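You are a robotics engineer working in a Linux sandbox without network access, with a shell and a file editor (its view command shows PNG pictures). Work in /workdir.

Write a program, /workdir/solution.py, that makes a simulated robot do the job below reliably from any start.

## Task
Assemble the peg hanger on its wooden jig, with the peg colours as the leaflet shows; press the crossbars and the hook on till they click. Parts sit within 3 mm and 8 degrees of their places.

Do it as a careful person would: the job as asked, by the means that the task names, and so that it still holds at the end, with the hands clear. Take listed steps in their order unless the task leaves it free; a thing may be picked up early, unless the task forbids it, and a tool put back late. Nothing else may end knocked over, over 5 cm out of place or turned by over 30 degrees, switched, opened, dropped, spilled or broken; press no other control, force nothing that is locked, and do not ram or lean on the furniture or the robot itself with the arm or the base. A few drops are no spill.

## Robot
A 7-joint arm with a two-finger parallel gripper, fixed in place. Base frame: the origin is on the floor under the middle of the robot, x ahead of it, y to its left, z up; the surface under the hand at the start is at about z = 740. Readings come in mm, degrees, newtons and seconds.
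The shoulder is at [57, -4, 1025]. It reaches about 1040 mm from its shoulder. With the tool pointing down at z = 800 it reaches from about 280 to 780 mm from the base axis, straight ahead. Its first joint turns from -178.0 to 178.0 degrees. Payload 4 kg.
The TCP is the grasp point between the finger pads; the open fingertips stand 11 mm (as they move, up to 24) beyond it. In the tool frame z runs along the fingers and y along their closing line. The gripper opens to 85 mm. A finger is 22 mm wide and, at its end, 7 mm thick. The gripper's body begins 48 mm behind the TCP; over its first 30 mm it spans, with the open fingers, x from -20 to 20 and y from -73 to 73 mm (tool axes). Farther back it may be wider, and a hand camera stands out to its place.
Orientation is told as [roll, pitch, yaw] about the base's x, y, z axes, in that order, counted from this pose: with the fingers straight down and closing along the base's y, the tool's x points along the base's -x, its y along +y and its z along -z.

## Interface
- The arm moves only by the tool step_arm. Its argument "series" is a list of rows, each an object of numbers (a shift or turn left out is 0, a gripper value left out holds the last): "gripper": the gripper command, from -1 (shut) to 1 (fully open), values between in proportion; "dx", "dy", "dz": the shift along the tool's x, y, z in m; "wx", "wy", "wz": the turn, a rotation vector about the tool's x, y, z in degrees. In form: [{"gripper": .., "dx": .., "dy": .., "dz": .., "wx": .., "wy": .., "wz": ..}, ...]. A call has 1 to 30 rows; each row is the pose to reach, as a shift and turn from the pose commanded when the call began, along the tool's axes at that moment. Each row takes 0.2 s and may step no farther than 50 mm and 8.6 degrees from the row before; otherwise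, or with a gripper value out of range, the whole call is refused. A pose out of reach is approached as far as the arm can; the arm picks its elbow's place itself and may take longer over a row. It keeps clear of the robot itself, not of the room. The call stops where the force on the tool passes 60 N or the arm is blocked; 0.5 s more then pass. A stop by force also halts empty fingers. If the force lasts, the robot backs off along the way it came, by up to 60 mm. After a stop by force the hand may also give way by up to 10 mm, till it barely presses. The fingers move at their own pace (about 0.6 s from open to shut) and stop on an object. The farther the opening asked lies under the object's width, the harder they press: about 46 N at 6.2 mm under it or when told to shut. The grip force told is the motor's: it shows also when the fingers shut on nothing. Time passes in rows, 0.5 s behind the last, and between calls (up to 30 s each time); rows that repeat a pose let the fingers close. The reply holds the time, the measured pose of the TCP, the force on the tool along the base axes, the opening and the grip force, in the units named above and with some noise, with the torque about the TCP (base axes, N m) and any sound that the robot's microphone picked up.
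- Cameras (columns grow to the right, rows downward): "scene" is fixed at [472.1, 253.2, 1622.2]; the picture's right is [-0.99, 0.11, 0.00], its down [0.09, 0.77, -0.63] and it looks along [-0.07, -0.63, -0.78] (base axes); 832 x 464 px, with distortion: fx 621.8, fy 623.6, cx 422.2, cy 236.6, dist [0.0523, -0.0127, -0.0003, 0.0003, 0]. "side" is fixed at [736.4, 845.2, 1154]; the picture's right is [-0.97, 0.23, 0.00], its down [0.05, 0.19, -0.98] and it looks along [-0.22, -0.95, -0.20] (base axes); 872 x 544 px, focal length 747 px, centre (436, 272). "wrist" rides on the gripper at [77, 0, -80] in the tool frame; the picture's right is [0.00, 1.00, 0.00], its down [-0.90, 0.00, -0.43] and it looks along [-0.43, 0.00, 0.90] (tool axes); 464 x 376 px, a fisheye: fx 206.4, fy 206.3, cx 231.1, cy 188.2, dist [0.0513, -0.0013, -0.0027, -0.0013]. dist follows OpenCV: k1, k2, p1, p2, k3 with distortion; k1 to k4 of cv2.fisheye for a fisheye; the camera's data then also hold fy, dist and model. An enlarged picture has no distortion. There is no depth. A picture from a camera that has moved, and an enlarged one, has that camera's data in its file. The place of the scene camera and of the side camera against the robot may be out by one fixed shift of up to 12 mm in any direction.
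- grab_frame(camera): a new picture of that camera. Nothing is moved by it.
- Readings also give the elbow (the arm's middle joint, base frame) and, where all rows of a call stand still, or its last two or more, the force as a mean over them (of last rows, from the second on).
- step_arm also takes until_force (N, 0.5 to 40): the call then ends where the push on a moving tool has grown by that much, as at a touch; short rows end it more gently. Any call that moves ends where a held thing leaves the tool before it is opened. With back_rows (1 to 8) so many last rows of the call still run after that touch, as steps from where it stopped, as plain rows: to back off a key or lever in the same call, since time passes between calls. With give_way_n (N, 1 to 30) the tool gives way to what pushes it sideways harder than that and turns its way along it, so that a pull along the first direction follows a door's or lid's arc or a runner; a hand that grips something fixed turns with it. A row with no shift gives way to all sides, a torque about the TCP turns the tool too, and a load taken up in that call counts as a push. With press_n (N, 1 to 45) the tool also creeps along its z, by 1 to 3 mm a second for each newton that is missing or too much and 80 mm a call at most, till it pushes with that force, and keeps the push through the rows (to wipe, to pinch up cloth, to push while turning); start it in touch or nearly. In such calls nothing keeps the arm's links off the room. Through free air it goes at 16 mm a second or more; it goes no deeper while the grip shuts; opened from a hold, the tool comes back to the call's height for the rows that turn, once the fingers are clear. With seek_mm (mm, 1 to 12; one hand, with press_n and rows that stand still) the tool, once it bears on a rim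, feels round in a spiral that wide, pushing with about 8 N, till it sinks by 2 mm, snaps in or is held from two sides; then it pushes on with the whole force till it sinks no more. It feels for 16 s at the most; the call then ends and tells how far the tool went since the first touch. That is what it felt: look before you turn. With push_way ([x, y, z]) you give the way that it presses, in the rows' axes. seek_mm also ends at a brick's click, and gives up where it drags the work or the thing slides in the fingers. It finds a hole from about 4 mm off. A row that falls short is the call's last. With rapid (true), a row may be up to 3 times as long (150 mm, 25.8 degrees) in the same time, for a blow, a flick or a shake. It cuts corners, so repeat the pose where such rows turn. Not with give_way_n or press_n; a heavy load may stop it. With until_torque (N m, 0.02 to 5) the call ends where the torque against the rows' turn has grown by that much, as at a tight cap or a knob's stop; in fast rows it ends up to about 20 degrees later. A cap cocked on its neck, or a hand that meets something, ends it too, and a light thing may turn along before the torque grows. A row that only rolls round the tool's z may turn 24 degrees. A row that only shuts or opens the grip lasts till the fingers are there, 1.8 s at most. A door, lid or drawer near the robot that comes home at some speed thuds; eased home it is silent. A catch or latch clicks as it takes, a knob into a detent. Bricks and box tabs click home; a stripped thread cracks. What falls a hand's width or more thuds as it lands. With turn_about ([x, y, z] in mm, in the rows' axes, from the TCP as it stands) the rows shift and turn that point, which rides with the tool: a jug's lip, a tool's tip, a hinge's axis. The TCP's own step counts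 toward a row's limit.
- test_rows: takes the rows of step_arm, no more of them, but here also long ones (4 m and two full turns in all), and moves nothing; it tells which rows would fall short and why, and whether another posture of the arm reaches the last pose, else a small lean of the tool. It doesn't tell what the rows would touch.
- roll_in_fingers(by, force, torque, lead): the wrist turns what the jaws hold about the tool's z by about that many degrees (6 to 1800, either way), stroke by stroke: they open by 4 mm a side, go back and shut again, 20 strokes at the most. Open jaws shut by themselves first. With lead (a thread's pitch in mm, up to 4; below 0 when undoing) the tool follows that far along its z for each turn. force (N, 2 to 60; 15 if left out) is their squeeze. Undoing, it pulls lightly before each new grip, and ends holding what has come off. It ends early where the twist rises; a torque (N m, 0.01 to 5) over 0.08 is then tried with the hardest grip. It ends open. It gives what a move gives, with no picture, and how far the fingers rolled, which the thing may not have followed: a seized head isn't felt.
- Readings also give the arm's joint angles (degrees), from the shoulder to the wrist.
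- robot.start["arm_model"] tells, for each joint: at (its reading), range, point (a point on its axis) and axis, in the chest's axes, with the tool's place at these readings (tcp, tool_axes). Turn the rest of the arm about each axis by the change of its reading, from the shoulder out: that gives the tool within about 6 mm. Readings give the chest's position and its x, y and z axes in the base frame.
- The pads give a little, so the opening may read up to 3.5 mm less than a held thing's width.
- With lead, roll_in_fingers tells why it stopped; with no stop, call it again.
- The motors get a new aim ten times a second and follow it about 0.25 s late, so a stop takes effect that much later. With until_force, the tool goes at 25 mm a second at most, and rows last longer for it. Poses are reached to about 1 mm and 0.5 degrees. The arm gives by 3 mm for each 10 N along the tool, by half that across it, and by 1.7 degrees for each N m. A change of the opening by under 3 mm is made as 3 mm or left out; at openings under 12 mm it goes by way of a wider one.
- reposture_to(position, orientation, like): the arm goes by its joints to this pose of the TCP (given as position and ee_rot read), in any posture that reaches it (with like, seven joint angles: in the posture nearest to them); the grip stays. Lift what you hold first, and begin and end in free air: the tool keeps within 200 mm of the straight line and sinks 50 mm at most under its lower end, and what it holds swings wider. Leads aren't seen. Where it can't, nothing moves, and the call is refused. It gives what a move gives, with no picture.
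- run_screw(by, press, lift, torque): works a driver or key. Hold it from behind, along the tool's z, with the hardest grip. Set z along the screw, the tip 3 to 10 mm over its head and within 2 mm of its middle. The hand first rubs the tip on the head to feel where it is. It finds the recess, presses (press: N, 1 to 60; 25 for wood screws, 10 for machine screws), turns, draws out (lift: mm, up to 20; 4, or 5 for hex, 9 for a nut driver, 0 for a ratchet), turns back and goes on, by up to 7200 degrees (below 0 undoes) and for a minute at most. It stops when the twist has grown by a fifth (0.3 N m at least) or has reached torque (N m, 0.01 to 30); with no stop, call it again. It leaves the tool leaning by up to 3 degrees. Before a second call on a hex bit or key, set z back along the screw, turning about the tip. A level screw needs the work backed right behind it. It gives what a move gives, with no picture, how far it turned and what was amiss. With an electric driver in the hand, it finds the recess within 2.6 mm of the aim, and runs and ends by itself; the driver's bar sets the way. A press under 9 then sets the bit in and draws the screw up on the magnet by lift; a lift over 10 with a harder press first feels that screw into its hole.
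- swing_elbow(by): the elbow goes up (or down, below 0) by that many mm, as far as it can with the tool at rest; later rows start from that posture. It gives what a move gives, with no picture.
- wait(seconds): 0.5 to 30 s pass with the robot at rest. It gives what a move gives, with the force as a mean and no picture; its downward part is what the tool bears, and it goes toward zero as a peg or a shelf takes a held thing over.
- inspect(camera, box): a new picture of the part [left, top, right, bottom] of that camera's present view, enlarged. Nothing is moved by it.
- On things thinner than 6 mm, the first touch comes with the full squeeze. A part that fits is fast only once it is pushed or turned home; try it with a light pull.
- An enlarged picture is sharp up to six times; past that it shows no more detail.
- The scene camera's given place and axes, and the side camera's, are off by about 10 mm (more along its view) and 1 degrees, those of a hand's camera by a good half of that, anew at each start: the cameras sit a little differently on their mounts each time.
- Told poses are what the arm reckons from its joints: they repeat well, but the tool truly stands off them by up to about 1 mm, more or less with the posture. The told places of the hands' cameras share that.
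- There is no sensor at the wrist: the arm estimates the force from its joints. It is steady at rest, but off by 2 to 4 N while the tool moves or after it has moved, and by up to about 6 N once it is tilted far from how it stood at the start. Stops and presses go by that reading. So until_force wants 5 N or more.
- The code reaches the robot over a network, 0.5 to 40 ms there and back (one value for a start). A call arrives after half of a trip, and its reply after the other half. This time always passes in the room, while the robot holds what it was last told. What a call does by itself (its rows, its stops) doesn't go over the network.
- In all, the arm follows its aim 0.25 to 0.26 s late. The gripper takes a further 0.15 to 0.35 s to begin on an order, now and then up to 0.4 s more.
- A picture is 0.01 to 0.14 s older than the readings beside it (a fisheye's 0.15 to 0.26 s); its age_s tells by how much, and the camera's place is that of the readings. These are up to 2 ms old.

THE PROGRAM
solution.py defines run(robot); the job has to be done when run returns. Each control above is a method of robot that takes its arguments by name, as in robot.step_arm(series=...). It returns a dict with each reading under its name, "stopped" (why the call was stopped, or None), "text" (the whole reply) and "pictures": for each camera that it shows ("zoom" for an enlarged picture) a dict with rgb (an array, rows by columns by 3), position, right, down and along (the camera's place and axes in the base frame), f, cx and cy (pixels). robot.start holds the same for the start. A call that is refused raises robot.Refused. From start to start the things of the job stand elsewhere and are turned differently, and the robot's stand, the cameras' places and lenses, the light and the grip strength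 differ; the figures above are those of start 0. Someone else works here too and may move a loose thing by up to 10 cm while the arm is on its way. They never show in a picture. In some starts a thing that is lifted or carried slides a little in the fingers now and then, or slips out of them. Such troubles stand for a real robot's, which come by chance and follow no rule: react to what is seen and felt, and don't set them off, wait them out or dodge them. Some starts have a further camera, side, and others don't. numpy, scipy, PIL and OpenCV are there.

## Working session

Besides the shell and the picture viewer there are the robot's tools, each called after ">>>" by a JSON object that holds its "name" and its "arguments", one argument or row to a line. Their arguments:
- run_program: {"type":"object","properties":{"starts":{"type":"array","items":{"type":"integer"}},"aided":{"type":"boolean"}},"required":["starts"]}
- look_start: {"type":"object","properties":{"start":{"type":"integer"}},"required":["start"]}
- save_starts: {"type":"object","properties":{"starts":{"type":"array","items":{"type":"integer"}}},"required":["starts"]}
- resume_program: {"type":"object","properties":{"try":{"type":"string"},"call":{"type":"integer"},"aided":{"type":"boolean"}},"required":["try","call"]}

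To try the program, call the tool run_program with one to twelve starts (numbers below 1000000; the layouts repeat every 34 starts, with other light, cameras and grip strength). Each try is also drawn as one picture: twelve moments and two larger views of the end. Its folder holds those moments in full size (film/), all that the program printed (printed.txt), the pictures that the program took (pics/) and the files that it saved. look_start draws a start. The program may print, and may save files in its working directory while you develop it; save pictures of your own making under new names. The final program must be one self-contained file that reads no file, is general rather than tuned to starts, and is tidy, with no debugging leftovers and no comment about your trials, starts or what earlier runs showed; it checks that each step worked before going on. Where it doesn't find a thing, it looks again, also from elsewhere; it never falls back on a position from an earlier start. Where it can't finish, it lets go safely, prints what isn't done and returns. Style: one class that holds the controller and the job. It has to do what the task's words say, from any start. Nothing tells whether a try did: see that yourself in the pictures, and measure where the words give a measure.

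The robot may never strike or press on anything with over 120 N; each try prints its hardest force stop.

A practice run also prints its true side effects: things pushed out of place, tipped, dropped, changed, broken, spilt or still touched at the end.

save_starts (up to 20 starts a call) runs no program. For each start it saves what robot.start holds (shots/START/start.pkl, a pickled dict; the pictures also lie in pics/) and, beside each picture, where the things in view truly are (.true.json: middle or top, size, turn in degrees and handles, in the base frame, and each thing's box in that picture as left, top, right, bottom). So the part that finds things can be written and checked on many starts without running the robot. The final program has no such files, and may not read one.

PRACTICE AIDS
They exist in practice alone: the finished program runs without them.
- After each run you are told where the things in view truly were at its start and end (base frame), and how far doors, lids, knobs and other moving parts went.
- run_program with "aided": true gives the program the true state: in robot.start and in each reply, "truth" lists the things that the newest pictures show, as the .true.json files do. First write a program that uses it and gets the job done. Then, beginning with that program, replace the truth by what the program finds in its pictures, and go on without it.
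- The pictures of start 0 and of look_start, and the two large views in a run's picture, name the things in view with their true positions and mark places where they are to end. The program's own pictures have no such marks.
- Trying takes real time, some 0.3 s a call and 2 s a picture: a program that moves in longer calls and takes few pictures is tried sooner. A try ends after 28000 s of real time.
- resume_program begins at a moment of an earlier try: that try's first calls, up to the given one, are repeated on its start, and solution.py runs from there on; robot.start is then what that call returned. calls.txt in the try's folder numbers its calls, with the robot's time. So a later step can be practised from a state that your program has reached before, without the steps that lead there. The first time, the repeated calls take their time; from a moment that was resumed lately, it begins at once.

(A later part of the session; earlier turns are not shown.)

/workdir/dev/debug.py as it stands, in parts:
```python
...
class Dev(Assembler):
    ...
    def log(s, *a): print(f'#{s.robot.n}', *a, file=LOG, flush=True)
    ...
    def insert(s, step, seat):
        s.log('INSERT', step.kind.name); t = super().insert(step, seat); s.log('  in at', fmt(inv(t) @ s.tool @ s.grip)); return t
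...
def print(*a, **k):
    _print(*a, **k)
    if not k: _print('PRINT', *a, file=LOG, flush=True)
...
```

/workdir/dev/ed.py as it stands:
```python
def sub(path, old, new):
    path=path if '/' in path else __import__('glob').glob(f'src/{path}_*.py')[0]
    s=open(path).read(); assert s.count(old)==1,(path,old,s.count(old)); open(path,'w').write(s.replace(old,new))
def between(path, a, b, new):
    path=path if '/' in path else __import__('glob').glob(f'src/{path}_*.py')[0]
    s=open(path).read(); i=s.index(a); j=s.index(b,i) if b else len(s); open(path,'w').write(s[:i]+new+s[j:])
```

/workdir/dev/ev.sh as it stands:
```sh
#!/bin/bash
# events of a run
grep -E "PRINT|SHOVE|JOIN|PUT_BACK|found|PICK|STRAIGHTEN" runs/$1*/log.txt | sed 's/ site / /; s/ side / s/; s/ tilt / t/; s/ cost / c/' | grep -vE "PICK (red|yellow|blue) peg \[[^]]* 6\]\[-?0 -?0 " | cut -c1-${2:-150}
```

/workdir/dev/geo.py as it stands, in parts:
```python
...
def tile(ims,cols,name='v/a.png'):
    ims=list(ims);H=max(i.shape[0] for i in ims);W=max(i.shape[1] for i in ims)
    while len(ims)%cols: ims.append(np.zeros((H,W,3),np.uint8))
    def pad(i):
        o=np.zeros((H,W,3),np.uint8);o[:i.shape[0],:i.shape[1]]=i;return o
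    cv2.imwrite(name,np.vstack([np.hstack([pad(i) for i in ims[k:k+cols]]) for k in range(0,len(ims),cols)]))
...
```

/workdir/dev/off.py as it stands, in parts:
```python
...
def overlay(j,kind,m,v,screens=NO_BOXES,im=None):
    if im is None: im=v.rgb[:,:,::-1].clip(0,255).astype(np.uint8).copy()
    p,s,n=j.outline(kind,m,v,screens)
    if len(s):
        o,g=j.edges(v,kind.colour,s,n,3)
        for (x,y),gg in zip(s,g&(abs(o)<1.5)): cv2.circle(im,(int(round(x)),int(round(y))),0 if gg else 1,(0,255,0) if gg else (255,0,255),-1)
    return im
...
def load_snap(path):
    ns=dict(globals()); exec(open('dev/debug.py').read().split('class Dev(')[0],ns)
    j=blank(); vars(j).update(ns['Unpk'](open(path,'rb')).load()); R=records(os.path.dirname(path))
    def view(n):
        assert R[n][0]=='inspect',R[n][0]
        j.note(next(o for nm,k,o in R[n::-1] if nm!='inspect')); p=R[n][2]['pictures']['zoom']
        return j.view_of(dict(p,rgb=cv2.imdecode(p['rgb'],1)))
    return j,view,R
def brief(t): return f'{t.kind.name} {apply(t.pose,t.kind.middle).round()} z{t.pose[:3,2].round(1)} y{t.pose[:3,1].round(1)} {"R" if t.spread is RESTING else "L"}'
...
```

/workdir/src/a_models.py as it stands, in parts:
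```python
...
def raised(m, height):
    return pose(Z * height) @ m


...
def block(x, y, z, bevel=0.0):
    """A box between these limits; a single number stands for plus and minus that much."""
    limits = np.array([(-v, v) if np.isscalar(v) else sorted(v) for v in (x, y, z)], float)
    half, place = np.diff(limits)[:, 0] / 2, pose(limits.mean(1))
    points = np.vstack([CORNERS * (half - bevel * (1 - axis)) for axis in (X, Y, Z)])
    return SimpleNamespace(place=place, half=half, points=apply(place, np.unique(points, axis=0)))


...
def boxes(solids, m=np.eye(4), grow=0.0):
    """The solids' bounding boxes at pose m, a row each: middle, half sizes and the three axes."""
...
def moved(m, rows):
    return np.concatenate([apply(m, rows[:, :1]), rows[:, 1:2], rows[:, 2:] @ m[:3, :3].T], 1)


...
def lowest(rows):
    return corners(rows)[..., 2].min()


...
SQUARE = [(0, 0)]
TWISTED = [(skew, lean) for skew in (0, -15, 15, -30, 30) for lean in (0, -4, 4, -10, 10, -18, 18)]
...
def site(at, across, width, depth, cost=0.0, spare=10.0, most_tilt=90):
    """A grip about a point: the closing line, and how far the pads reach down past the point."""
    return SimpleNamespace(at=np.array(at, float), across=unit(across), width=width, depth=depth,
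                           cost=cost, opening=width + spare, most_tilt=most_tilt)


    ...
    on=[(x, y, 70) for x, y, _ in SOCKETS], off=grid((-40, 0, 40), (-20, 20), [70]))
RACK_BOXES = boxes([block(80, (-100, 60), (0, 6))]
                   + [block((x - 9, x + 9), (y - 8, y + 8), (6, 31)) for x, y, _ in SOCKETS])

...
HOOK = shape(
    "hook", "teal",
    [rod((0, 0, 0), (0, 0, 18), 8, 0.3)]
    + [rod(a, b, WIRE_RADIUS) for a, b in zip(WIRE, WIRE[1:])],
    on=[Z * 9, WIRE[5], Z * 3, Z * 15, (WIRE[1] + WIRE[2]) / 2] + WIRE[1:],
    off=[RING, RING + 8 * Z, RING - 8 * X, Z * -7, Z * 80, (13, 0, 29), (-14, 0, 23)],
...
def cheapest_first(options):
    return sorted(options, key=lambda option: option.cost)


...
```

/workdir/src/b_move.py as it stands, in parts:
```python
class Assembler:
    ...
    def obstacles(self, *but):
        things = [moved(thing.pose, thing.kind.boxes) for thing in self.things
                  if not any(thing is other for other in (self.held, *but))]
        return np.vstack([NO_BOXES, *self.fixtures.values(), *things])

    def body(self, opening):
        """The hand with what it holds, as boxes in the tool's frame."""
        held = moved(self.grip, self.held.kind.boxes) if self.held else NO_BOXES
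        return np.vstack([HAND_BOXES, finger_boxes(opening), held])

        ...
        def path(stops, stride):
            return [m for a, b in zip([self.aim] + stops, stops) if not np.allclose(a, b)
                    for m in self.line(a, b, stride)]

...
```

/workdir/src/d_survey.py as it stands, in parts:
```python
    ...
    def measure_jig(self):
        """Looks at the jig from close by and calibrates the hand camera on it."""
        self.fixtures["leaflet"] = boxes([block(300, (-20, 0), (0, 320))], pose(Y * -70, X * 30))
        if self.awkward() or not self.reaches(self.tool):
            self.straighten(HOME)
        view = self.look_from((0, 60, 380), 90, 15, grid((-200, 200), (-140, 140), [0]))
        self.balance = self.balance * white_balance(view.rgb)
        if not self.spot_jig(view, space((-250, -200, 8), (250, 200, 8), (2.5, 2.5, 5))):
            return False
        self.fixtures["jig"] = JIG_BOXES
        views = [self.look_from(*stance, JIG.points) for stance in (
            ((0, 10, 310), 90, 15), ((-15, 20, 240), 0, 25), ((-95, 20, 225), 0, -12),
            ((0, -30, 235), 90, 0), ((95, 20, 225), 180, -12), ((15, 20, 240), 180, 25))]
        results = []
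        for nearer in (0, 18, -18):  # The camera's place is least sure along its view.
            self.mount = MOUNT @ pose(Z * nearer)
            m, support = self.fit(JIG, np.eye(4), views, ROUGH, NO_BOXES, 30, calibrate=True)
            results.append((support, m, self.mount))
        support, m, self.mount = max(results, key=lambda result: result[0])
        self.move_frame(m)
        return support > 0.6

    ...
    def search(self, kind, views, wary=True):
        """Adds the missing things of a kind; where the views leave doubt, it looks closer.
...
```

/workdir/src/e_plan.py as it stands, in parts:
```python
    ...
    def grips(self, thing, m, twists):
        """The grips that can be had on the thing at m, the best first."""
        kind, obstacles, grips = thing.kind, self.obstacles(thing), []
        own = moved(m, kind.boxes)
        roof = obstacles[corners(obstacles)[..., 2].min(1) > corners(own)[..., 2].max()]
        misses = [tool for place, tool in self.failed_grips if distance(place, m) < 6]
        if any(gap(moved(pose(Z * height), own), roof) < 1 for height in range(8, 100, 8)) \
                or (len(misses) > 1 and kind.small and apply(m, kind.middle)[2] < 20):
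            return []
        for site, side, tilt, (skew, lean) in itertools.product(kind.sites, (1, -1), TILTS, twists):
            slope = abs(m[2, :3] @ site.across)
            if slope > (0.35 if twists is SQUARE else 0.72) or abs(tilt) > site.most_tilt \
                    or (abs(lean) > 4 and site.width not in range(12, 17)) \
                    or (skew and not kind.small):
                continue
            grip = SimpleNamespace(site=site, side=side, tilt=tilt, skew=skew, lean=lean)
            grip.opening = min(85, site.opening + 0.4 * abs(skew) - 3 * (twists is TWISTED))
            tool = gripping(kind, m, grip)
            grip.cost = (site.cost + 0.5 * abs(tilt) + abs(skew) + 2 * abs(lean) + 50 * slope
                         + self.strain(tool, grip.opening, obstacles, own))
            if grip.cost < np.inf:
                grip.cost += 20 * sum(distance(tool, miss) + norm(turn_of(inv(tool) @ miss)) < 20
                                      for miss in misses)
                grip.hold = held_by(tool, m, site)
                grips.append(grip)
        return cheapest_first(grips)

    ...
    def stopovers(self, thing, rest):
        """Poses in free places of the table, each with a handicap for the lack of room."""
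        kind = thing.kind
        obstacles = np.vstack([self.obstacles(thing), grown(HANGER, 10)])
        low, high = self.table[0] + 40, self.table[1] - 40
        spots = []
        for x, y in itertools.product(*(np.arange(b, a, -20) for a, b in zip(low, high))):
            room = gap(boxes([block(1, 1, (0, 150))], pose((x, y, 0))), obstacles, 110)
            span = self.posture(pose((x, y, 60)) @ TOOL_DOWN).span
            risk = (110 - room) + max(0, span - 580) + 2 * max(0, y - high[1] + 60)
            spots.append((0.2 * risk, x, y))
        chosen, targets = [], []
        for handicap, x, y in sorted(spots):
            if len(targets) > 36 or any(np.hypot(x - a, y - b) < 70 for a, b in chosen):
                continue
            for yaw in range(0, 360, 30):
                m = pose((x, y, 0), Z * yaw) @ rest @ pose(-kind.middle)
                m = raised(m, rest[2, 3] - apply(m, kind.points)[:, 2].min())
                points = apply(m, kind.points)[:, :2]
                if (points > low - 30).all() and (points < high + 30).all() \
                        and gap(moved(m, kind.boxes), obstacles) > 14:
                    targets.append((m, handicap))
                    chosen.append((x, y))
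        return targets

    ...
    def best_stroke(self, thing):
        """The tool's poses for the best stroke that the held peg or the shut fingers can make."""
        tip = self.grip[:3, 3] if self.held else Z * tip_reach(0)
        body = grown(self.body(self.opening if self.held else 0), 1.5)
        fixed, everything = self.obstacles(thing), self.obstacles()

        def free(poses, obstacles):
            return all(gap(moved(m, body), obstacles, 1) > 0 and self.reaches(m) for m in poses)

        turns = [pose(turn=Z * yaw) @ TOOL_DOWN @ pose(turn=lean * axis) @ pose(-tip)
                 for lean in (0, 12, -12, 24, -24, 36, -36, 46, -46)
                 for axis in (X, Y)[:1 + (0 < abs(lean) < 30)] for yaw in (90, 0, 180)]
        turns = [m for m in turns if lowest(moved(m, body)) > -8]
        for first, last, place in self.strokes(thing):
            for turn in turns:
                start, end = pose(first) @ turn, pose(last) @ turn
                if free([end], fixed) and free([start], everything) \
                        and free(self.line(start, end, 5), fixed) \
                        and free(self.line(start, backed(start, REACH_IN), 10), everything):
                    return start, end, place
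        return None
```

```bash
cd /workdir && cat > /tmp/e.py <<'E'
exec(open('dev/ed.py').read())
sub('a','''RACK_BOXES = boxes([block(80, (-100, 60), (0, 6))]
''','''RACK_BOXES = boxes([block(80, (-100, 60), (0, 6)), block(2.2, (-86.2, -81.8), (6, 18))]
''')
sub('d','''            ((0, 10, 310), 90, 15), ((-15, 20, 240), 0, 25), ((-95, 20, 225), 0, -12),
            ((0, -30, 235), 90, 0), ((95, 20, 225), 180, -12), ((15, 20, 240), 180, 25))]
''','''            ((180, 10, 320), 90, 15), ((0, 10, 310), 90, 15), ((-180, 10, 320), 90, 15),
            ((-15, 20, 240), 0, 25), ((-95, 20, 225), 0, -12), ((0, -30, 235), 90, 0),
            ((95, 20, 225), 180, -12), ((15, 20, 240), 180, 25))]
''')
sub('e','''        turns = [m for m in turns if lowest(moved(m, body)) > -8]
''','''        dips = [-lowest(moved(m, body)) for m in turns]
        turns = [raised(m, max(0, dip - 2.8)) for m, dip in zip(turns, dips) if dip < 8]
''')
E
python /tmp/e.py; cat > /tmp/v420.py <<'E'
exec(open('dev/off.py').read())
j,view,R=load_snap('runs/059_start420/snap448.pkl')
j.fixtures['rack']=moved(j.rack,RACK_BOXES)
hook=[t for t in j.things if t.kind is HOOK][0]
t=time.time(); s=j.best_stroke(hook); print(s,time.time()-t)
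j.failed_grips=[]
for tw in (SQUARE,TWISTED):
    print([(round(g.cost),g.site.at.round(),g.site.width,g.tilt,g.skew,g.lean) for g in j.grips(hook,hook.pose,tw)][:10])
E
python /tmp/v420.py
```

```text
(array([[-0.9, 0, -0.4, -222.8],
       [0, 1, 0, -59.4],
       [0.4, 0, -0.9, 34.4],
       [0, 0, 0, 1]]), array([[-0.9, 0, -0.4, -297.9],
       [0, 1, 0, -39.3],
       [0.4, 0, -0.9, 34.4],
       [0, 0, 0, 1]]), array([-343, -8, 9])) 1.571295976638794
[(59, array([-8, 0, 65]), 11, 10, 0, 0), (64, array([-8, 0, 65]), 11, -10, 0, 0), (71, array([-4, 0, 67]), 11, 10, 0, 0), (112, array([-8, 0, 65]), 11, 32, 0, 0), (112, array([-8, 0, 65]), 11, -32, 0, 0), (113, array([-8, 0, 65]), 11, 32, 0, 0), (113, array([-8, 0, 65]), 11, -32, 0, 0)]
[(51, array([0, 0, 10]), 16, 20, -30, 4), (51, array([0, 0, 10]), 16, -20, -30, -4), (51, array([0, 0, 10]), 16, 32, -30, 0), (52, array([0, 0, 17]), 16, 20, -30, 4), (52, array([0, 0, 17]), 16, -20, -30, -4), (53, array([0, 0, 17]), 16, 32, -30, 0), (53, array([0, 0, 10]), 16, 10, -30, 4), (53, array([0, 0, 10]), 16, -10, -30, -4), (54, array([0, 0, 10]), 16, 32, -30, 4), (55, array([0, 0, 17]), 16, 10, -30, 4)]
```

```bash
cd /workdir && cat > /tmp/sk.py <<'E'
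import glob,re
for f in sorted(glob.glob('runs/0[3-5]*/log.txt')):
    L=open(f).read().split('\n')
    for i,l in enumerate(L):
        m=re.search(r'PICK hook (\[.*?\])\[.*site (\[.*?\]) w (\d+) side (\S+) tilt (\S+) (\S+) (\S+) cost (\d+)',l)
        if m and (m[6]!='0' or m[7]!='0' or m[3]!='16'):
            seg=[]
            for x in L[i+1:i+40]:
                if 'PICK' in x or 'REVIEW' in x: break
                seg.append(x)
            op=[re.search(r'op (\S+)',x)[1] for x in seg if ' g0 ' in x]
            pr=[x[6:45] for x in seg if x.startswith('PRINT')]
            print(f[5:17],m[1],m[2],'w',m[3],'t',m[5],'skew',m[6],'lean',m[7],'c',m[8],op[:1],pr[:1])
E
python /tmp/sk.py | awk '!s[$0]++' | cut -c1-170 | tail -70
```

```text
039_start372 [-226.3 -47.9 9.5] [0 0 10] w 16 t 32 skew 0 lean -10 c 41 ['16.1'] []
039_start372 [252 72.2 0] [0 0 24] w 6 t 0 skew 0 lean 0 c 0 ['6.3'] []
039_start373 [-60.6 68.2 9.5] [15 0 56] w 11 t 0 skew 0 lean 0 c 54 ['9.9'] []
046_start400 [252 11.9 0] [0 0 24] w 6 t 0 skew 0 lean 0 c 0 ['6.4'] ['TESTDROP hook [223 11 114]']
046_start400 [237.6 12.9 0] [0 0 24] w 6 t 0 skew 0 lean 0 c 0 ['6.4'] []
046_start401 [70.6 -67.4 7.1] [15 0 56] w 11 t 20 skew 30 lean 0 c 138 ['15.6'] ['the fingers have missed the hook']
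046_start401 [70.5 -71.1 7.6] [15 0 56] w 11 t -4 skew 30 lean -4 c 141 ['16.8'] ['the fingers have missed the hook']
046_start401 [71.6 -75.8 8.3] [15 0 56] w 11 t 4 skew 30 lean 4 c 148 ['6.4'] []
046_start401 [252 71.7 0] [0 0 24] w 6 t 0 skew 0 lean 0 c 0 ['6.4'] ['the arm was stopped on its way (stopped']
046_start401 [252.1 71.9 0] [0 0 24] w 6 t 0 skew 0 lean 0 c 0 ['6.4'] []
046_start402 [-34.4 78.6 9.5] [0 0 10] w 16 t -10 skew 0 lean -10 c 54 ['15.5'] []
046_start402 [252.5 71.8 0] [0 0 24] w 6 t 0 skew 0 lean 0 c 0 ['6.3'] ['TESTDROP hook [42 12 115]']
046_start402 [79.5 28.2 17.5] [14 0 59] w 11 t -4 skew 0 lean 0 c 120 ['10.7'] []
046_start402 [-386 40.8 9.5] [14 0 59] w 11 t 4 skew 0 lean -4 c 58 ['10.4'] []
046_start402 [252 71.4 0] [0 0 24] w 6 t 0 skew 0 lean 0 c 0 ['6.3'] []
046_start403 [-250.4 -236.9 9.5] [0 0 17] w 16 t -42 skew 0 lean -10 c 68 ['14.7'] ['the arm was stopped on its way (stopped']
046_start404 [232.5 71.8 0] [0 0 24] w 6 t 0 skew 0 lean 0 c 0 ['6.4'] ['the hook cannot be made out in the fing']
046_start404 [252.3 51.5 0] [0 0 24] w 6 t 0 skew 0 lean 0 c 0 ['6.4'] []
046_start405 [252.1 52 0] [0 0 24] w 6 t 0 skew 0 lean 0 c 0 ['6.5'] []
046_start406 [252.1 72.2 0] [0 0 24] w 6 t 0 skew 0 lean 0 c 0 ['6.4'] ['TESTDROP hook [-0 0 115]']
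046_start406 [89 -1.1 17.5] [11 0 63] w 11 t 4 skew 0 lean 0 c 111 ['11.7'] []
046_start406 [-366.7 119.6 9.5] [0 0 10] w 16 t -4 skew 0 lean -18 c 62 ['0.0'] ['the fingers have missed the hook']
046_start406 [-375.5 118.9 9.5] [0 0 67] w 11 t -20 skew 0 lean 4 c 67 ['6.4'] []
046_start406 [252.4 72 0] [0 0 24] w 6 t 0 skew 0 lean 0 c 0 ['6.4'] ['the hook cannot be made out in the fing']
046_start406 [252 72.3 0] [0 0 24] w 6 t 0 skew 0 lean 0 c 0 ['6.4'] []
046_start407 [-61.2 68.3 9.5] [0 0 17] w 16 t -42 skew 30 lean -10 c 110 ['0.0'] ['the fingers have missed the hook']
046_start407 [-58.4 68.6 9.5] [15 0 56] w 11 t 0 skew 0 lean 0 c 53 ['9.9'] []
046_start407 [252.4 71.5 0] [0 0 24] w 6 t 0 skew 0 lean 0 c 0 ['6.5'] []
047_start403 [-213.6 17.6 15.5] [-2 0 56] w 41 t 0 skew 0 lean 0 c 103 ['41.6'] []
047_start403 [252.5 71.8 0] [0 0 24] w 6 t 0 skew 0 lean 0 c 0 ['6.4'] []
051_start408 [255.6 12.3 0] [0 0 24] w 6 t 0 skew 0 lean 0 c 0 [] ['the hook is not where it should be']
051_start408 [255.8 12.2 0] [0 0 24] w 6 t 0 skew 0 lean 0 c 0 ['6.4'] []
051_start409 [-115.4 78.4 9.5] [0 0 17] w 16 t -32 skew -15 lean 18 c 95 ['0.0'] ['the fingers have missed the hook']
051_start409 [-120.6 77.1 9.5] [0 0 17] w 16 t -32 skew -15 lean 18 c 111 ['0.0'] ['the fingers have missed the hook']
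051_start409 [-126 77.3 9.5] [15 0 56] w 11 t 0 skew 0 lean 0 c 48 ['10.5'] []
051_start411 [-134.1 49 9.5] [-4 0 67] w 11 t 0 skew 0 lean -4 c 77 ['11.6'] []
051_start411 [252.3 71.9 0] [0 0 24] w 6 t 0 skew 0 lean 0 c 0 ['6.4'] ['TESTDROP hook [210 61 114]']
051_start411 [252.3 72.1 0] [0 0 24] w 6 t 0 skew 0 lean 0 c 0 ['6.4'] []
051_start412 [-50.1 -101.8 8.6] [-8 0 65] w 11 t -4 skew 0 lean 0 c 75 ['0.0'] ['the fingers have missed the hook']
051_start412 [-55.6 -102.3 8.4] [-11 0 63] w 11 t 4 skew 0 lean 0 c 67 ['11.6'] []
051_start412 [252.5 72.1 0] [0 0 24] w 6 t 0 skew 0 lean 0 c 0 ['6.3'] []
051_start413 [-123.4 91 9.5] [0 0 17] w 16 t -42 skew 0 lean 10 c 73 ['14.7'] []
051_start413 [192.8 12.1 0] [0 0 24] w 6 t 0 skew 0 lean 0 c 0 ['6.4'] []
051_start414 [-361 -5.6 9.5] [0 0 17] w 16 t -20 skew 0 lean -4 c 40 ['16.0'] []
051_start414 [252.4 51.8 0] [0 0 24] w 6 t 0 skew 0 lean 0 c 0 ['6.4'] []
051_start415 [251.9 11.7 0] [0 0 24] w 6 t 0 skew 0 lean 0 c 0 ['6.5'] []
058_start409 [252.2 51.7 0] [0 0 24] w 6 t 0 skew 0 lean 0 c 0 ['6.5'] []
059_start416 [-377.4 -164.9 9.5] [-11 0 63] w 11 t 20 skew 0 lean 0 c 57 ['6.0'] ['the arm was stopped on its way (stopped']
059_start416 [252.9 71.9 0] [0 0 24] w 6 t 0 skew 0 lean 0 c 0 ['6.4'] []
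059_start417 [-402.8 15.3 9.5] [11 0 63] w 11 t -32 skew 0 lean 0 c 73 ['0.0'] ['the fingers have missed the hook']
059_start417 [-395.4 18.3 9.5] [0 0 17] w 16 t -42 skew -30 lean -4 c 99 ['0.0'] ['the fingers have missed the hook']
059_start417 [-408.2 10.9 9.5] [0 0 17] w 16 t 48 skew -30 lean -10 c 85 ['0.0'] ['the fingers have missed the hook']
059_start417 [-415.7 -1.2 9.5] [15 0 56] w 11 t -10 skew 0 lean 0 c 54 ['6.3'] []
059_start417 [251.9 51.8 0] [0 0 24] w 6 t 0 skew 0 lean 0 c 0 ['6.3'] []
059_start418 [-340.8 -1.5 9.9] [15 0 56] w 11 t -32 skew -30 lean 0 c 87 ['6.4'] []
059_start418 [252.2 52.1 0] [0 0 24] w 6 t 0 skew 0 lean 0 c 0 [] ['the hook is not where it should be']
059_start418 [252.4 51.7 0] [0 0 24] w 6 t 0 skew 0 lean 0 c 0 ['6.4'] []
059_start419 [-364.2 6.5 9.5] [0 0 10] w 16 t 0 skew 0 lean -18 c 63 ['15.2'] []
059_start419 [252.5 72.2 0] [0 0 24] w 6 t 0 skew 0 lean 0 c 0 ['6.5'] []
059_start420 [-247.1 -50.1 15.5] [0 0 10] w 16 t 0 skew 0 lean 10 c 29 [] ['the fingers met something near the hook']
059_start420 [-247 -49.8 15.5] [0 0 10] w 16 t 0 skew 0 lean -10 c 29 [] ['the fingers met something near the hook']
059_start421 [311.5 72.7 0] [0 0 24] w 6 t 0 skew 0 lean 0 c 0 [] ['the hook is not where it should be']
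059_start421 [311.9 72 0] [0 0 24] w 6 t 0 skew 0 lean 0 c 0 ['6.3'] []
059_start422 [9.1 -81 9.5] [0 0 17] w 16 t 4 skew 0 lean -4 c 39 ['15.6'] []
059_start422 [251.9 11.2 0] [0 0 24] w 6 t 0 skew 0 lean 0 c 0 ['6.5'] []
059_start424 [-335 -57.5 9.5] [0 0 10] w 16 t 4 skew 0 lean -10 c 69 ['14.7'] []
059_start424 [251.8 71.5 0] [0 0 24] w 6 t 0 skew 0 lean 0 c 0 ['6.3'] []
059_start425 [251.8 11.8 0] [0 0 24] w 6 t 0 skew 0 lean 0 c 0 ['6.4'] []
059_start426 [331.7 12.2 0] [0 0 24] w 6 t 0 skew 0 lean 0 c 0 ['6.5'] []
059_start427 [256 71.9 0] [0 0 24] w 6 t 0 skew 0 lean 0 c 0 ['6.5'] []
```

```bash
cd /workdir && python /tmp/sk.py | awk '!s[$0]++' | grep "w 16" | grep -v "skew 0" | cut -c1-170; cat > /tmp/sk2.py <<'E'
exec(open('dev/off.py').read())
import re
for run in ('046_start407','051_start409','059_start417'):
    for l in open(f'runs/{run}/log.txt'):
        m=re.search(r'#(\d+) PICK hook .* w 16 side \S+ tilt \S+ (\S+) ',l)
        if m and m[2]!='0':
            try: j,view,R=load_snap(f'runs/{run}/snap{m[1]}.pkl')
            except Exception as e: print(run,m[1],e); continue
            j.fixtures['rack']=moved(j.rack,RACK_BOXES)
            hook=[t for t in j.things if t.kind is HOOK][0]
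            G=[g for tw in (SQUARE,TWISTED) for g in j.grips(hook,hook.pose,tw) if not (g.skew and g.site.width==16)]
            s=j.best_stroke(hook)
            print(run,brief(hook),[(round(g.cost),g.site.at.round(),g.site.width,g.tilt,g.skew,g.lean) for g in cheapest_first(G)][:3],None if s is None else s[2].round())
E
python /tmp/sk2.py
```

```text
036_start344 [147.2 -4.4 11.3] [0 0 10] w 16 t 20 skew 30 lean 0 c 91 ['17.2'] []
046_start407 [-61.2 68.3 9.5] [0 0 17] w 16 t -42 skew 30 lean -10 c 110 ['0.0'] ['the fingers have missed the hook']
051_start409 [-115.4 78.4 9.5] [0 0 17] w 16 t -32 skew -15 lean 18 c 95 ['0.0'] ['the fingers have missed the hook']
051_start409 [-120.6 77.1 9.5] [0 0 17] w 16 t -32 skew -15 lean 18 c 111 ['0.0'] ['the fingers have missed the hook']
059_start417 [-395.4 18.3 9.5] [0 0 17] w 16 t -42 skew -30 lean -4 c 99 ['0.0'] ['the fingers have missed the hook']
059_start417 [-408.2 10.9 9.5] [0 0 17] w 16 t 48 skew -30 lean -10 c 85 ['0.0'] ['the fingers have missed the hook']
046_start407 hook [-91 88 6] z[-0.8 0.5 -0.1] y[0.1 -0 -1] R [(34, array([15, 0, 56]), 11, 0, 0, 0), (34, array([15, 0, 56]), 11, 0, 0, 0), (34, array([15, 0, 56]), 11, 0, 0, 0)] [-132 100 3]
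051_start409 hook [-88 101 6] z[0.8 0.6 -0.1] y[-0.1 -0.1 -1] R [(36, array([14, 0, 59]), 11, 0, 0, 0), (38, array([15, 0, 56]), 11, 0, 0, 0), (38, array([15, 0, 56]), 11, 0, 0, 0)] [-137 116 3]
051_start409 hook [-95 102 6] z[0.7 0.7 -0.1] y[-0.1 -0.1 -1] R [(34, array([15, 0, 56]), 11, 0, 0, 0), (34, array([15, 0, 56]), 11, 0, 0, 0), (36, array([14, 0, 59]), 11, 0, 0, 0)] [-39 92 3]
059_start417 hook [-376 -12 6] z[0.5 -0.8 -0.1] y[-0 0.1 -1] R [(66, array([8, 0, 65]), 11, -32, 0, 0), (66, array([8, 0, 65]), 11, -32, 0, 0), (69, array([8, 0, 65]), 11, -32, 0, 0)] [-357 52 3]
059_start417 hook [-376 -5 6] z[0.9 -0.5 -0.1] y[-0.1 0 -1] R [(58, array([8, 0, 65]), 11, -10, 0, 0), (60, array([14, 0, 59]), 11, -10, 0, 0), (61, array([14, 0, 59]), 11, -20, 0, 0)] [-361 -79 3]
```

```bash
cd /workdir && cat > /tmp/e.py <<'E'
exec(open('dev/ed.py').read())
sub('e','''                    or (skew and not kind.small):
''','''                    or (skew and not (kind.drop or (kind is HOOK and site.width != 16))):
''')
E
python /tmp/e.py; for r in 059_start418 059_start421 051_start408; do grep -B7 -A1 "hook is not where" runs/$r/log.txt | cut -c1-190; grep "PICK hook" runs/$r/log.txt | tail -1 | cut -c1-150; done
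```

```text
#396  step18 uf [265.9 76.1 59.2] psi 30 lean 59 err [0.3 0.1 3.3] 0.3 F [-4 0 6] op 6.4  
#397  step2  [265.9 76.1 59.1] psi 30 lean 59 err [-0 -0 0.2] 0.1 F [-4 -1 3] op 6.4  
#398  step3 g14 [266 76.1 58.8] psi 30 lean 59 err [0.1 0 -0.1] 0.1 F [-3 -1 0] op 14.0  
#399  step8  [321.9 98.1 95.1] psi 30 lean 59 err [-0.2 0.5 0.3] 0.0 F [-4 -2 0] op 14.0  
#399 PICK hook [252.2 52.1 0][-0 0 120] site [0 0 24] w 6 side 1 tilt 0 0 0 cost 0 -> [0 0 88][0 0 0]
#401  step27 g22 [252.2 52.1 113.1] psi 120 lean 0 err [0 0 -0.4] 0.1 F [-1 -1 0] op 22.0  
#402  fit151 hook v1 sup 0.00 [252.2 52.1 0][-0 0 120] d [0 0 0] [-0 0 0]
PRINT the hook is not where it should be
#403  step8  [252.4 52.1 173.1] psi 120 lean 0 err [0.1 0 -0] 0.0 F [0 -1 0] op 22.0  
#451 PICK hook [252.4 51.7 0][0 0 120.2] site [0 0 24] w 6 side 1 tilt 0 0 0 cost 0 -> [0 0 88][0 0 0]
#410  step18 uf [328.1 82.1 50] psi 30 lean 53 err [-0.4 0.5 29.8] 0.4 F [1 -1 0] op 0.0 stopped in row 4: the held thing left the too ['stopped in row 4: the held thing left the tool; the c
#411  step2  [328 82.2 50] psi 30 lean 53 err [-0.1 0.1 0.3] 0.0 F [1 -1 0] op 0.0  
#412  step3 g24 [328 82.2 50] psi 30 lean 53 err [-0.1 0.1 0.3] 0.0 F [1 -1 0] op 24.1  
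#413  step8  [376.6 110.6 92] psi 30 lean 53 err [0.3 0.1 -0] 0.0 F [0 -2 0] op 24.1  
#413 PICK hook [311.5 72.7 0][-0 0 120.2] site [0 0 24] w 6 side 1 tilt 0 0 0 cost 0 -> [0 0 88][0 0 0]
#415  step27 g22 [311.4 72.3 113.7] psi 120 lean 0 err [-0.1 -0.3 0.2] 0.1 F [1 -1 1] op 20.8  
#416  fit155 hook v1 sup 0.00 [311.5 72.7 0][-0 0 120.2] d [0 0 0] [-0 0 0]
PRINT the hook is not where it should be
#417  step9  [311.5 72.3 173.6] psi 120 lean 0 err [0.1 -0.1 -0.1] 0.0 F [1 -1 1] op 20.8  
#466 PICK hook [311.9 72 0][-0 -0 -60.3] site [0 0 24] w 6 side -1 tilt 0 0 0 cost 0 -> [0 0 88][0 0 0]
#434  step3 g24 [272.4 21.9 24.9] psi 30 lean 53 err [-0.1 -0.1 1.2] 0.3 F [-3 2 1] op 23.2  
#435  step8  [320.7 50.1 68.7] psi 30 lean 53 err [0 0.3 1.5] 0.0 F [-2 1 -1] op 23.2  
#435 PICK hook [255.6 12.3 0][0 -0 120.1] site [0 0 24] w 6 side 1 tilt 0 0 0 cost 0 -> [0 0 88][0 0 0]
#436  step14  [-0.7 189.9 328.5] psi 30 lean 53 err [-0.7 -0.1 -1.5] 0.0 F [-1 0 -2] op 23.2  
#436 STRAIGHTEN [58 38 109 125 14 38 -69]
#438  step13 g22 [256.6 12.8 114.9] psi 120 lean 0 err [0.9 0.6 1.4] 0.4 F [-1 1 0] op 23.2  
#439  fit266 hook v1 sup 0.00 [255.6 12.3 0][0 -0 120.1] d [0 0 0] [0 0 0]
PRINT the hook is not where it should be
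#440  step9  [256.2 12.9 175] psi 120 lean 0 err [-0.4 0.1 0.1] 0.1 F [0 1 0] op 23.2  
#533 PICK hook [255.8 12.2 0][0 0 119.9] site [0 0 24] w 6 side 1 tilt 0 0 0 cost 0 -> [0 0 88][0 0 0]
```

```bash
cd /workdir && cat > /tmp/v.py <<'E'
exec(open('dev/off.py').read())
ims=[]
for run,s,n in (('059_start418',399,402),('059_start421',413,416),('051_start408',435,439),('059_start418',451,None)):
    j,view,R=load_snap(f'runs/{run}/snap{s}.pkl')
    if n is None: n=next(k for k in range(s+1,s+9) if R[k][0]=='inspect')
    hook=[t for t in j.things if t.kind is HOOK][0]
    v=view(n); ims.append(overlay(j,HOOK,hook.pose,v,np.vstack([j.obstacles(hook), moved(j.tool, j.body(j.opening))])))
print(tile(ims,4))
E
python /tmp/v.py; grep -n "def tile" -A10 dev/geo.py
```

```text
69:def tile(ims,cols,name='v/a.png'):
70-    ims=list(ims);H=max(i.shape[0] for i in ims);W=max(i.shape[1] for i in ims)
71-    while len(ims)%cols: ims.append(np.zeros((H,W,3),np.uint8))
72-    def pad(i):
73-        o=np.zeros((H,W,3),np.uint8);o[:i.shape[0],:i.shape[1]]=i;return o
74-    cv2.imwrite(name,np.vstack([np.hstack([pad(i) for i in ims[k:k+cols]]) for k in range(0,len(ims),cols)]))
75-def ortho(c,Tc,M,z,xr,yr,res=4):
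76-    x,y=np.meshgrid(np.arange(xr[0],xr[1],1/res),np.arange(yr[1],yr[0],-1/res))
77-    u=proj(c,Tc,ap(M,np.stack([x,y,0*x+z],-1))).astype(np.float32)
78-    return cv2.remap(c['rgb'][:,:,::-1].copy(),u[...,0],u[...,1],cv2.INTER_CUBIC)Traceback (most recent call last):
  File "/tmp/v.py", line 4, in <module>
    j,view,R=load_snap(f'runs/{run}/snap{s}.pkl')
             ~~~~~~~~~^^^^^^^^^^^^^^^^^^^^^^^^^^^
  File "<string>", line 49, in load_snap
FileNotFoundError: [Errno 2] No such file or directory: 'runs/059_start418/snap399.pkl'
```

View /workdir/v/a.png

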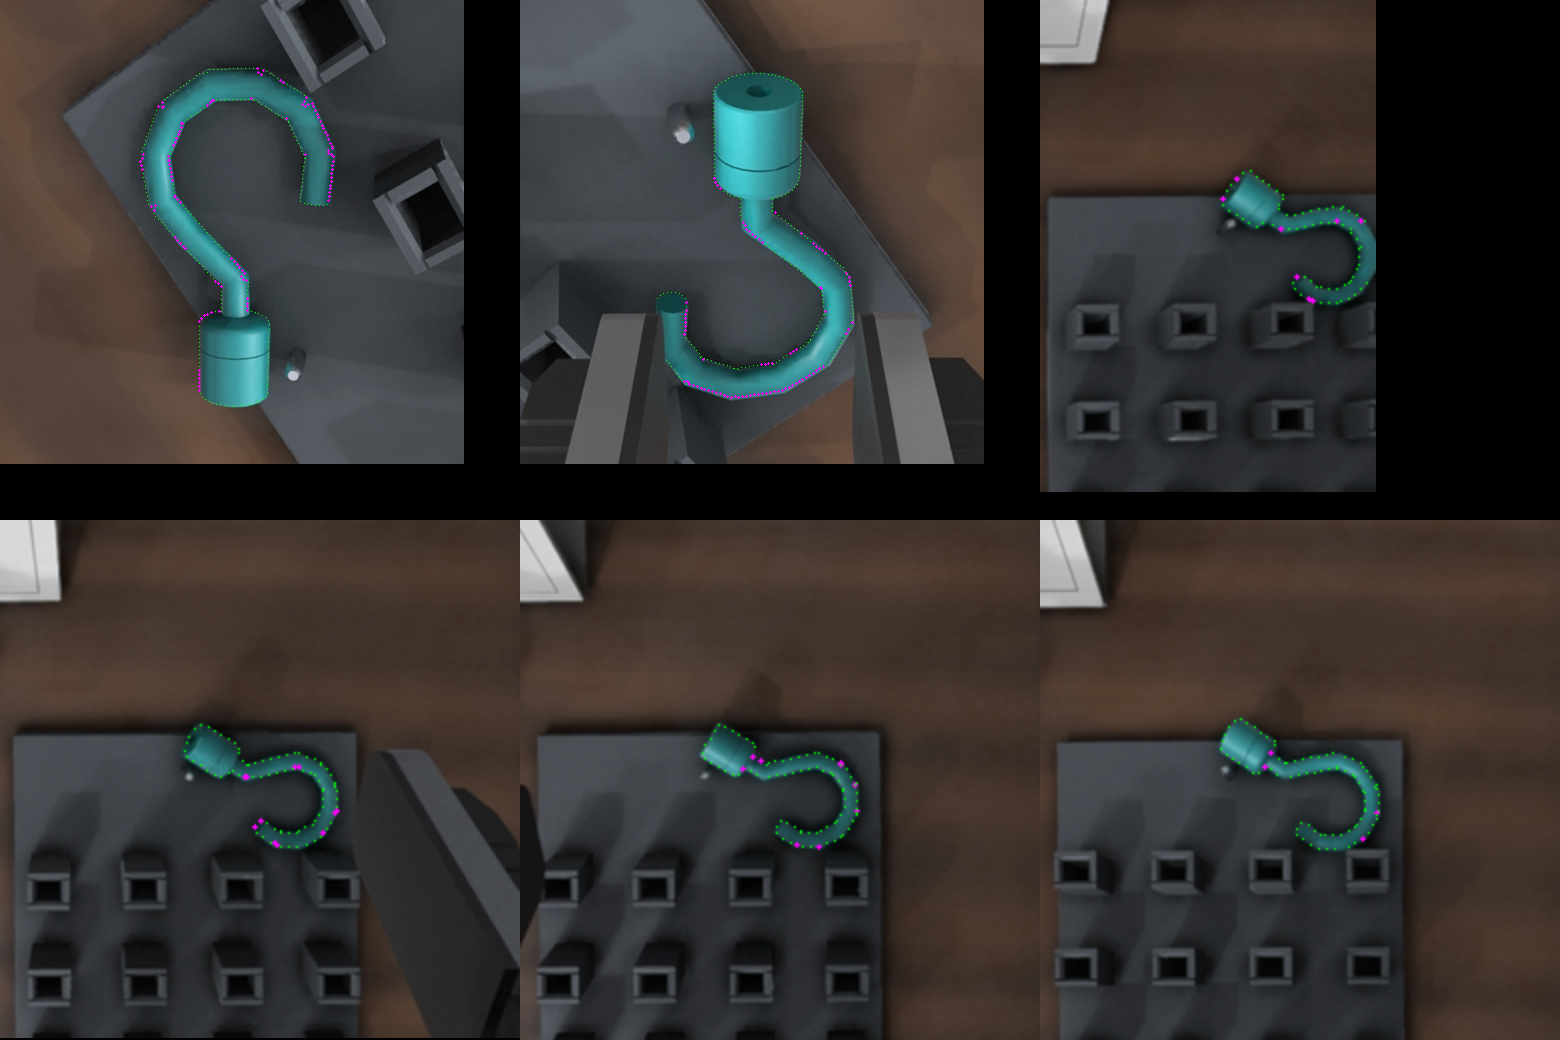

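```bash
cd /workdir && for r in 059_start418 059_start421 051_start408; do bash dev/ev.sh $r 150| tail -7; done; python - <<'E'
import sys; sys.path.insert(0,'dev')
from geo import tile; import cv2
tile([cv2.imread(f'runs/{r}.jpg') for r in ('059_start418/fit151','059_start421/fit155','051_start408/fit266')],3)
E
```

```text
PRINT the hook is not where it should be
#427   found hook [231.9 21.5 9.5][-8.4 128.9 -118.1]
#427 PICK hook [231.9 21.5 9.5][-8.4 128.9 -118.1] [0 0 10] w 16 s1 t0 0 0 c0 -> [216.1 51.9 9.5][-72.9 72.9 -66.8]
#439 PICK hook [216.5 51.3 9.5][-72.9 73 -66.9] [0 0 17] w 16 s1 t-42 0 0 c26 -> [251.9 52.1 -0][0 0 120]
#451 PICK hook [252.4 51.7 0][0 0 120.2] [0 0 24] w 6 s1 t0 0 0 c0 -> [0 0 88][0 0 0]
PRINT The hanger is assembled.
PRINT calls 479 cpu 107 clock 873.6
PRINT the hook is not where it should be
#441   found hook [262.4 44.8 9.5][78.4 -63.9 -58.5]
#441 PICK hook [262.4 44.8 9.5][78.4 -63.9 -58.5] [0 0 10] w 16 s1 t0 0 0 c0 -> [216.1 32.1 9.5][72.9 72.9 66.8]
#453 PICK hook [216.4 32.1 9.5][73.1 72.8 66.7] [0 0 17] w 16 s-1 t-42 0 0 c26 -> [312.1 71.9 -0][0 0 -60]
#466 PICK hook [311.9 72 0][-0 -0 -60.3] [0 0 24] w 6 s-1 t0 0 0 c0 -> [0 0 88][0 0 0]
PRINT The hanger is assembled.
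PRINT calls 493 cpu 180 clock 958.2
#486 PICK hook [220.1 11.9 9.5][-72.9 73 -66.9] [0 0 17] w 16 s1 t-42 0 0 c26 -> [255.9 12.1 -0][0 0 120]
PRINT the arm was stopped on its way (stopped in row 4: the held thing left the tool; the commanded pose is now the measured one)
#520   found hook [173.5 5.4 9.5][-74.3 70.8 -64.9]
#520 PICK hook [173.5 5.4 9.5][-74.3 70.8 -64.9] [0 0 17] w 16 s1 t-42 0 0 c26 -> [255.9 12.1 -0][0 0 120]
#533 PICK hook [255.8 12.2 0][0 0 119.9] [0 0 24] w 6 s1 t0 0 0 c0 -> [0 0 88][0 0 0]
PRINT The hanger is assembled.
PRINT calls 561 cpu 139 clock 1073.0[ WARN:0@0.282] global loadsave.cpp:275 findDecoder imread_('runs/051_start408/fit266.jpg'): can't open/read file: check file path/integrity
Traceback (most recent call last):
  File "<stdin>", line 3, in <module>
  File "/workdir/dev/geo.py", line 70, in tile
    ims=list(ims);H=max(i.shape[0] for i in ims);W=max(i.shape[1] for i in ims)
                    ~~~^^^^^^^^^^^^^^^^^^^^^^^^^
  File "/workdir/dev/geo.py", line 70, in <genexpr>
    ims=list(ims);H=max(i.shape[0] for i in ims);W=max(i.shape[1] for i in ims)
                        ^^^^^^^
AttributeError: 'NoneType' object has no attribute 'shape'
```

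View /workdir/v/a.png

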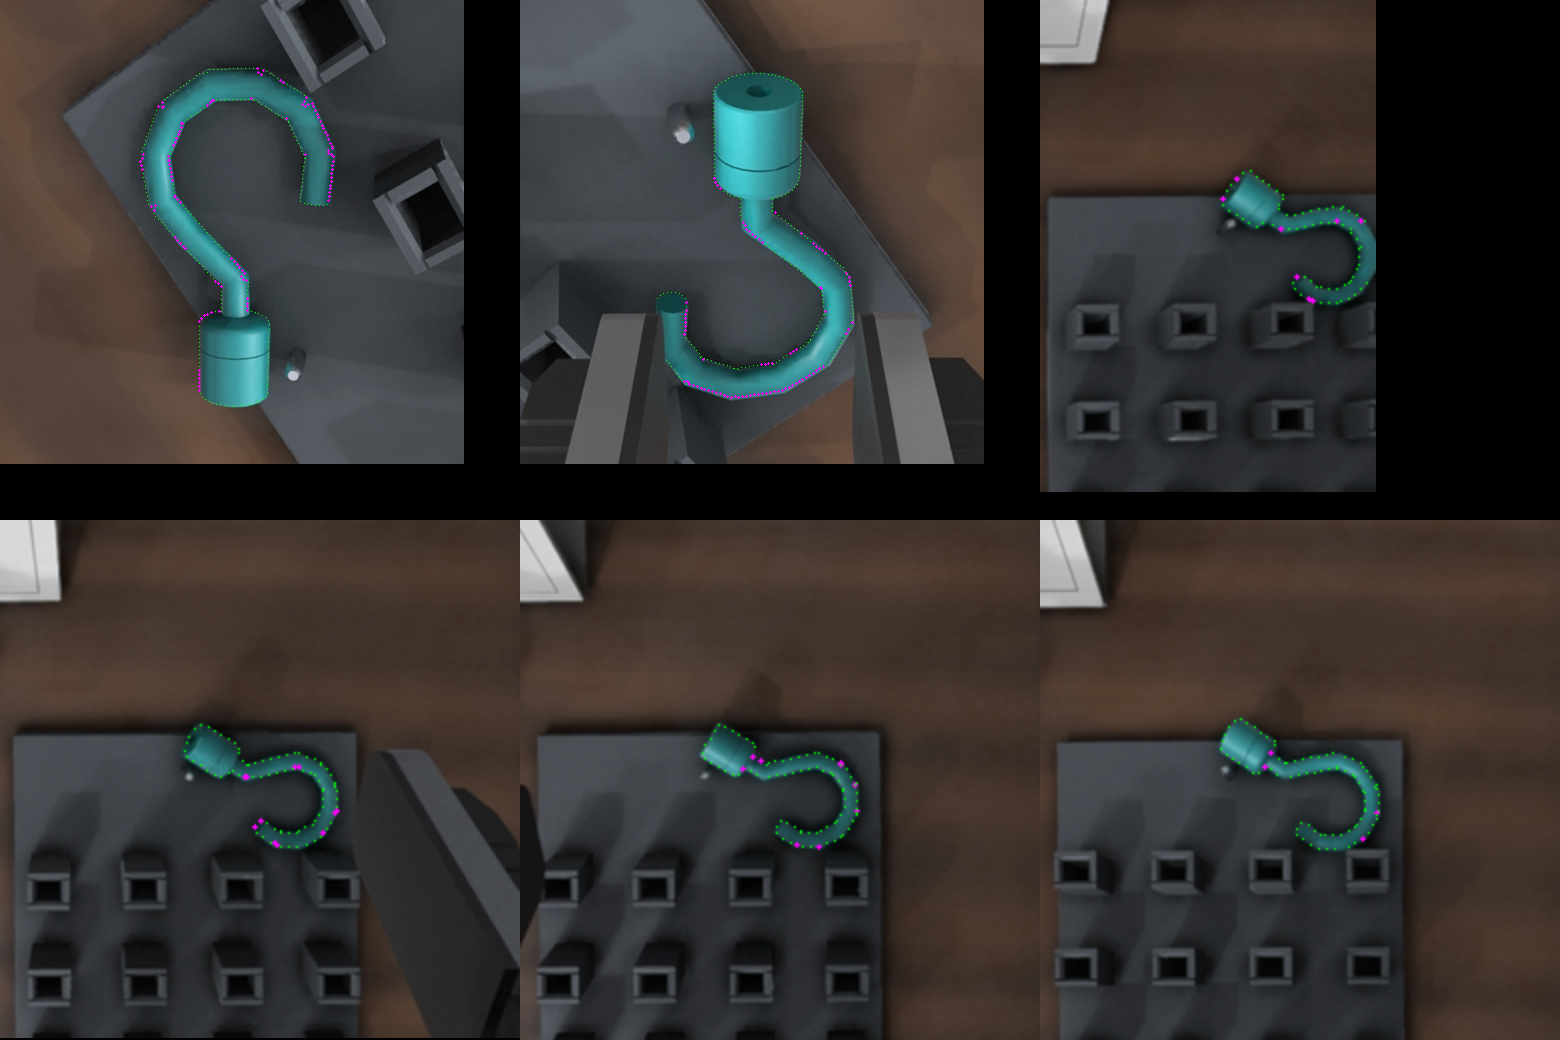

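```bash
cd /workdir && cat > /tmp/e.py <<'E'
exec(open('dev/ed.py').read())
sub('e','''            risk = (110 - room) + max(0, span - 580) + 2 * max(0, y - high[1] + 60)
''','''            risk = (110 - room) + max(0, span - 580) + 2 * max(0, *(60 - high + (x, y)))
''')
E
python /tmp/e.py; python dev/build.py dev dev/m_full.py; cat dev/m_full.py; cat dev/build.py; awk 'length>100' src/*.py
```

```text
1922 lines
unknown names set()
unknown attrs set()
def MAIN(job):
    global SETBACKS
    SETBACKS=12
    job.run()
import sys,glob
src=''.join(open(f).read() for f in sorted(glob.glob('src/*.py')))
mode=sys.argv[1] if len(sys.argv)>1 else 'dev'
if mode!='final':
    src+=open('dev/debug.py').read()
    src+=open(sys.argv[2]).read() if len(sys.argv)>2 else 'def MAIN(job): job.run()\n'
compile(src,'solution.py','exec'); open('solution.py','w').write(src); print(len(src.split('\n')),'lines')
import ast,builtins,re
tree=ast.parse(src); names=set(dir(builtins))
for n in ast.walk(tree):
    if isinstance(n,ast.Name) and isinstance(n.ctx,ast.Store): names.add(n.id)
    elif isinstance(n,(ast.FunctionDef,ast.ClassDef)): names.add(n.name)
    elif isinstance(n,ast.arg): names.add(n.arg)
    elif isinstance(n,ast.alias): names.add((n.asname or n.name).split('.')[0])
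    elif isinstance(n,ast.ExceptHandler): names.add(n.name)
print('unknown names',{n.id for n in ast.walk(tree) if isinstance(n,ast.Name)}-names)
attrs={n.attr for n in ast.walk(tree) if isinstance(n,ast.Attribute) and isinstance(n.value,ast.Name) and n.value.id=='self'}
have={n.attr for n in ast.walk(tree) if isinstance(n,ast.Attribute) and isinstance(n.ctx,ast.Store)}|names
print('unknown attrs',attrs-have)
```

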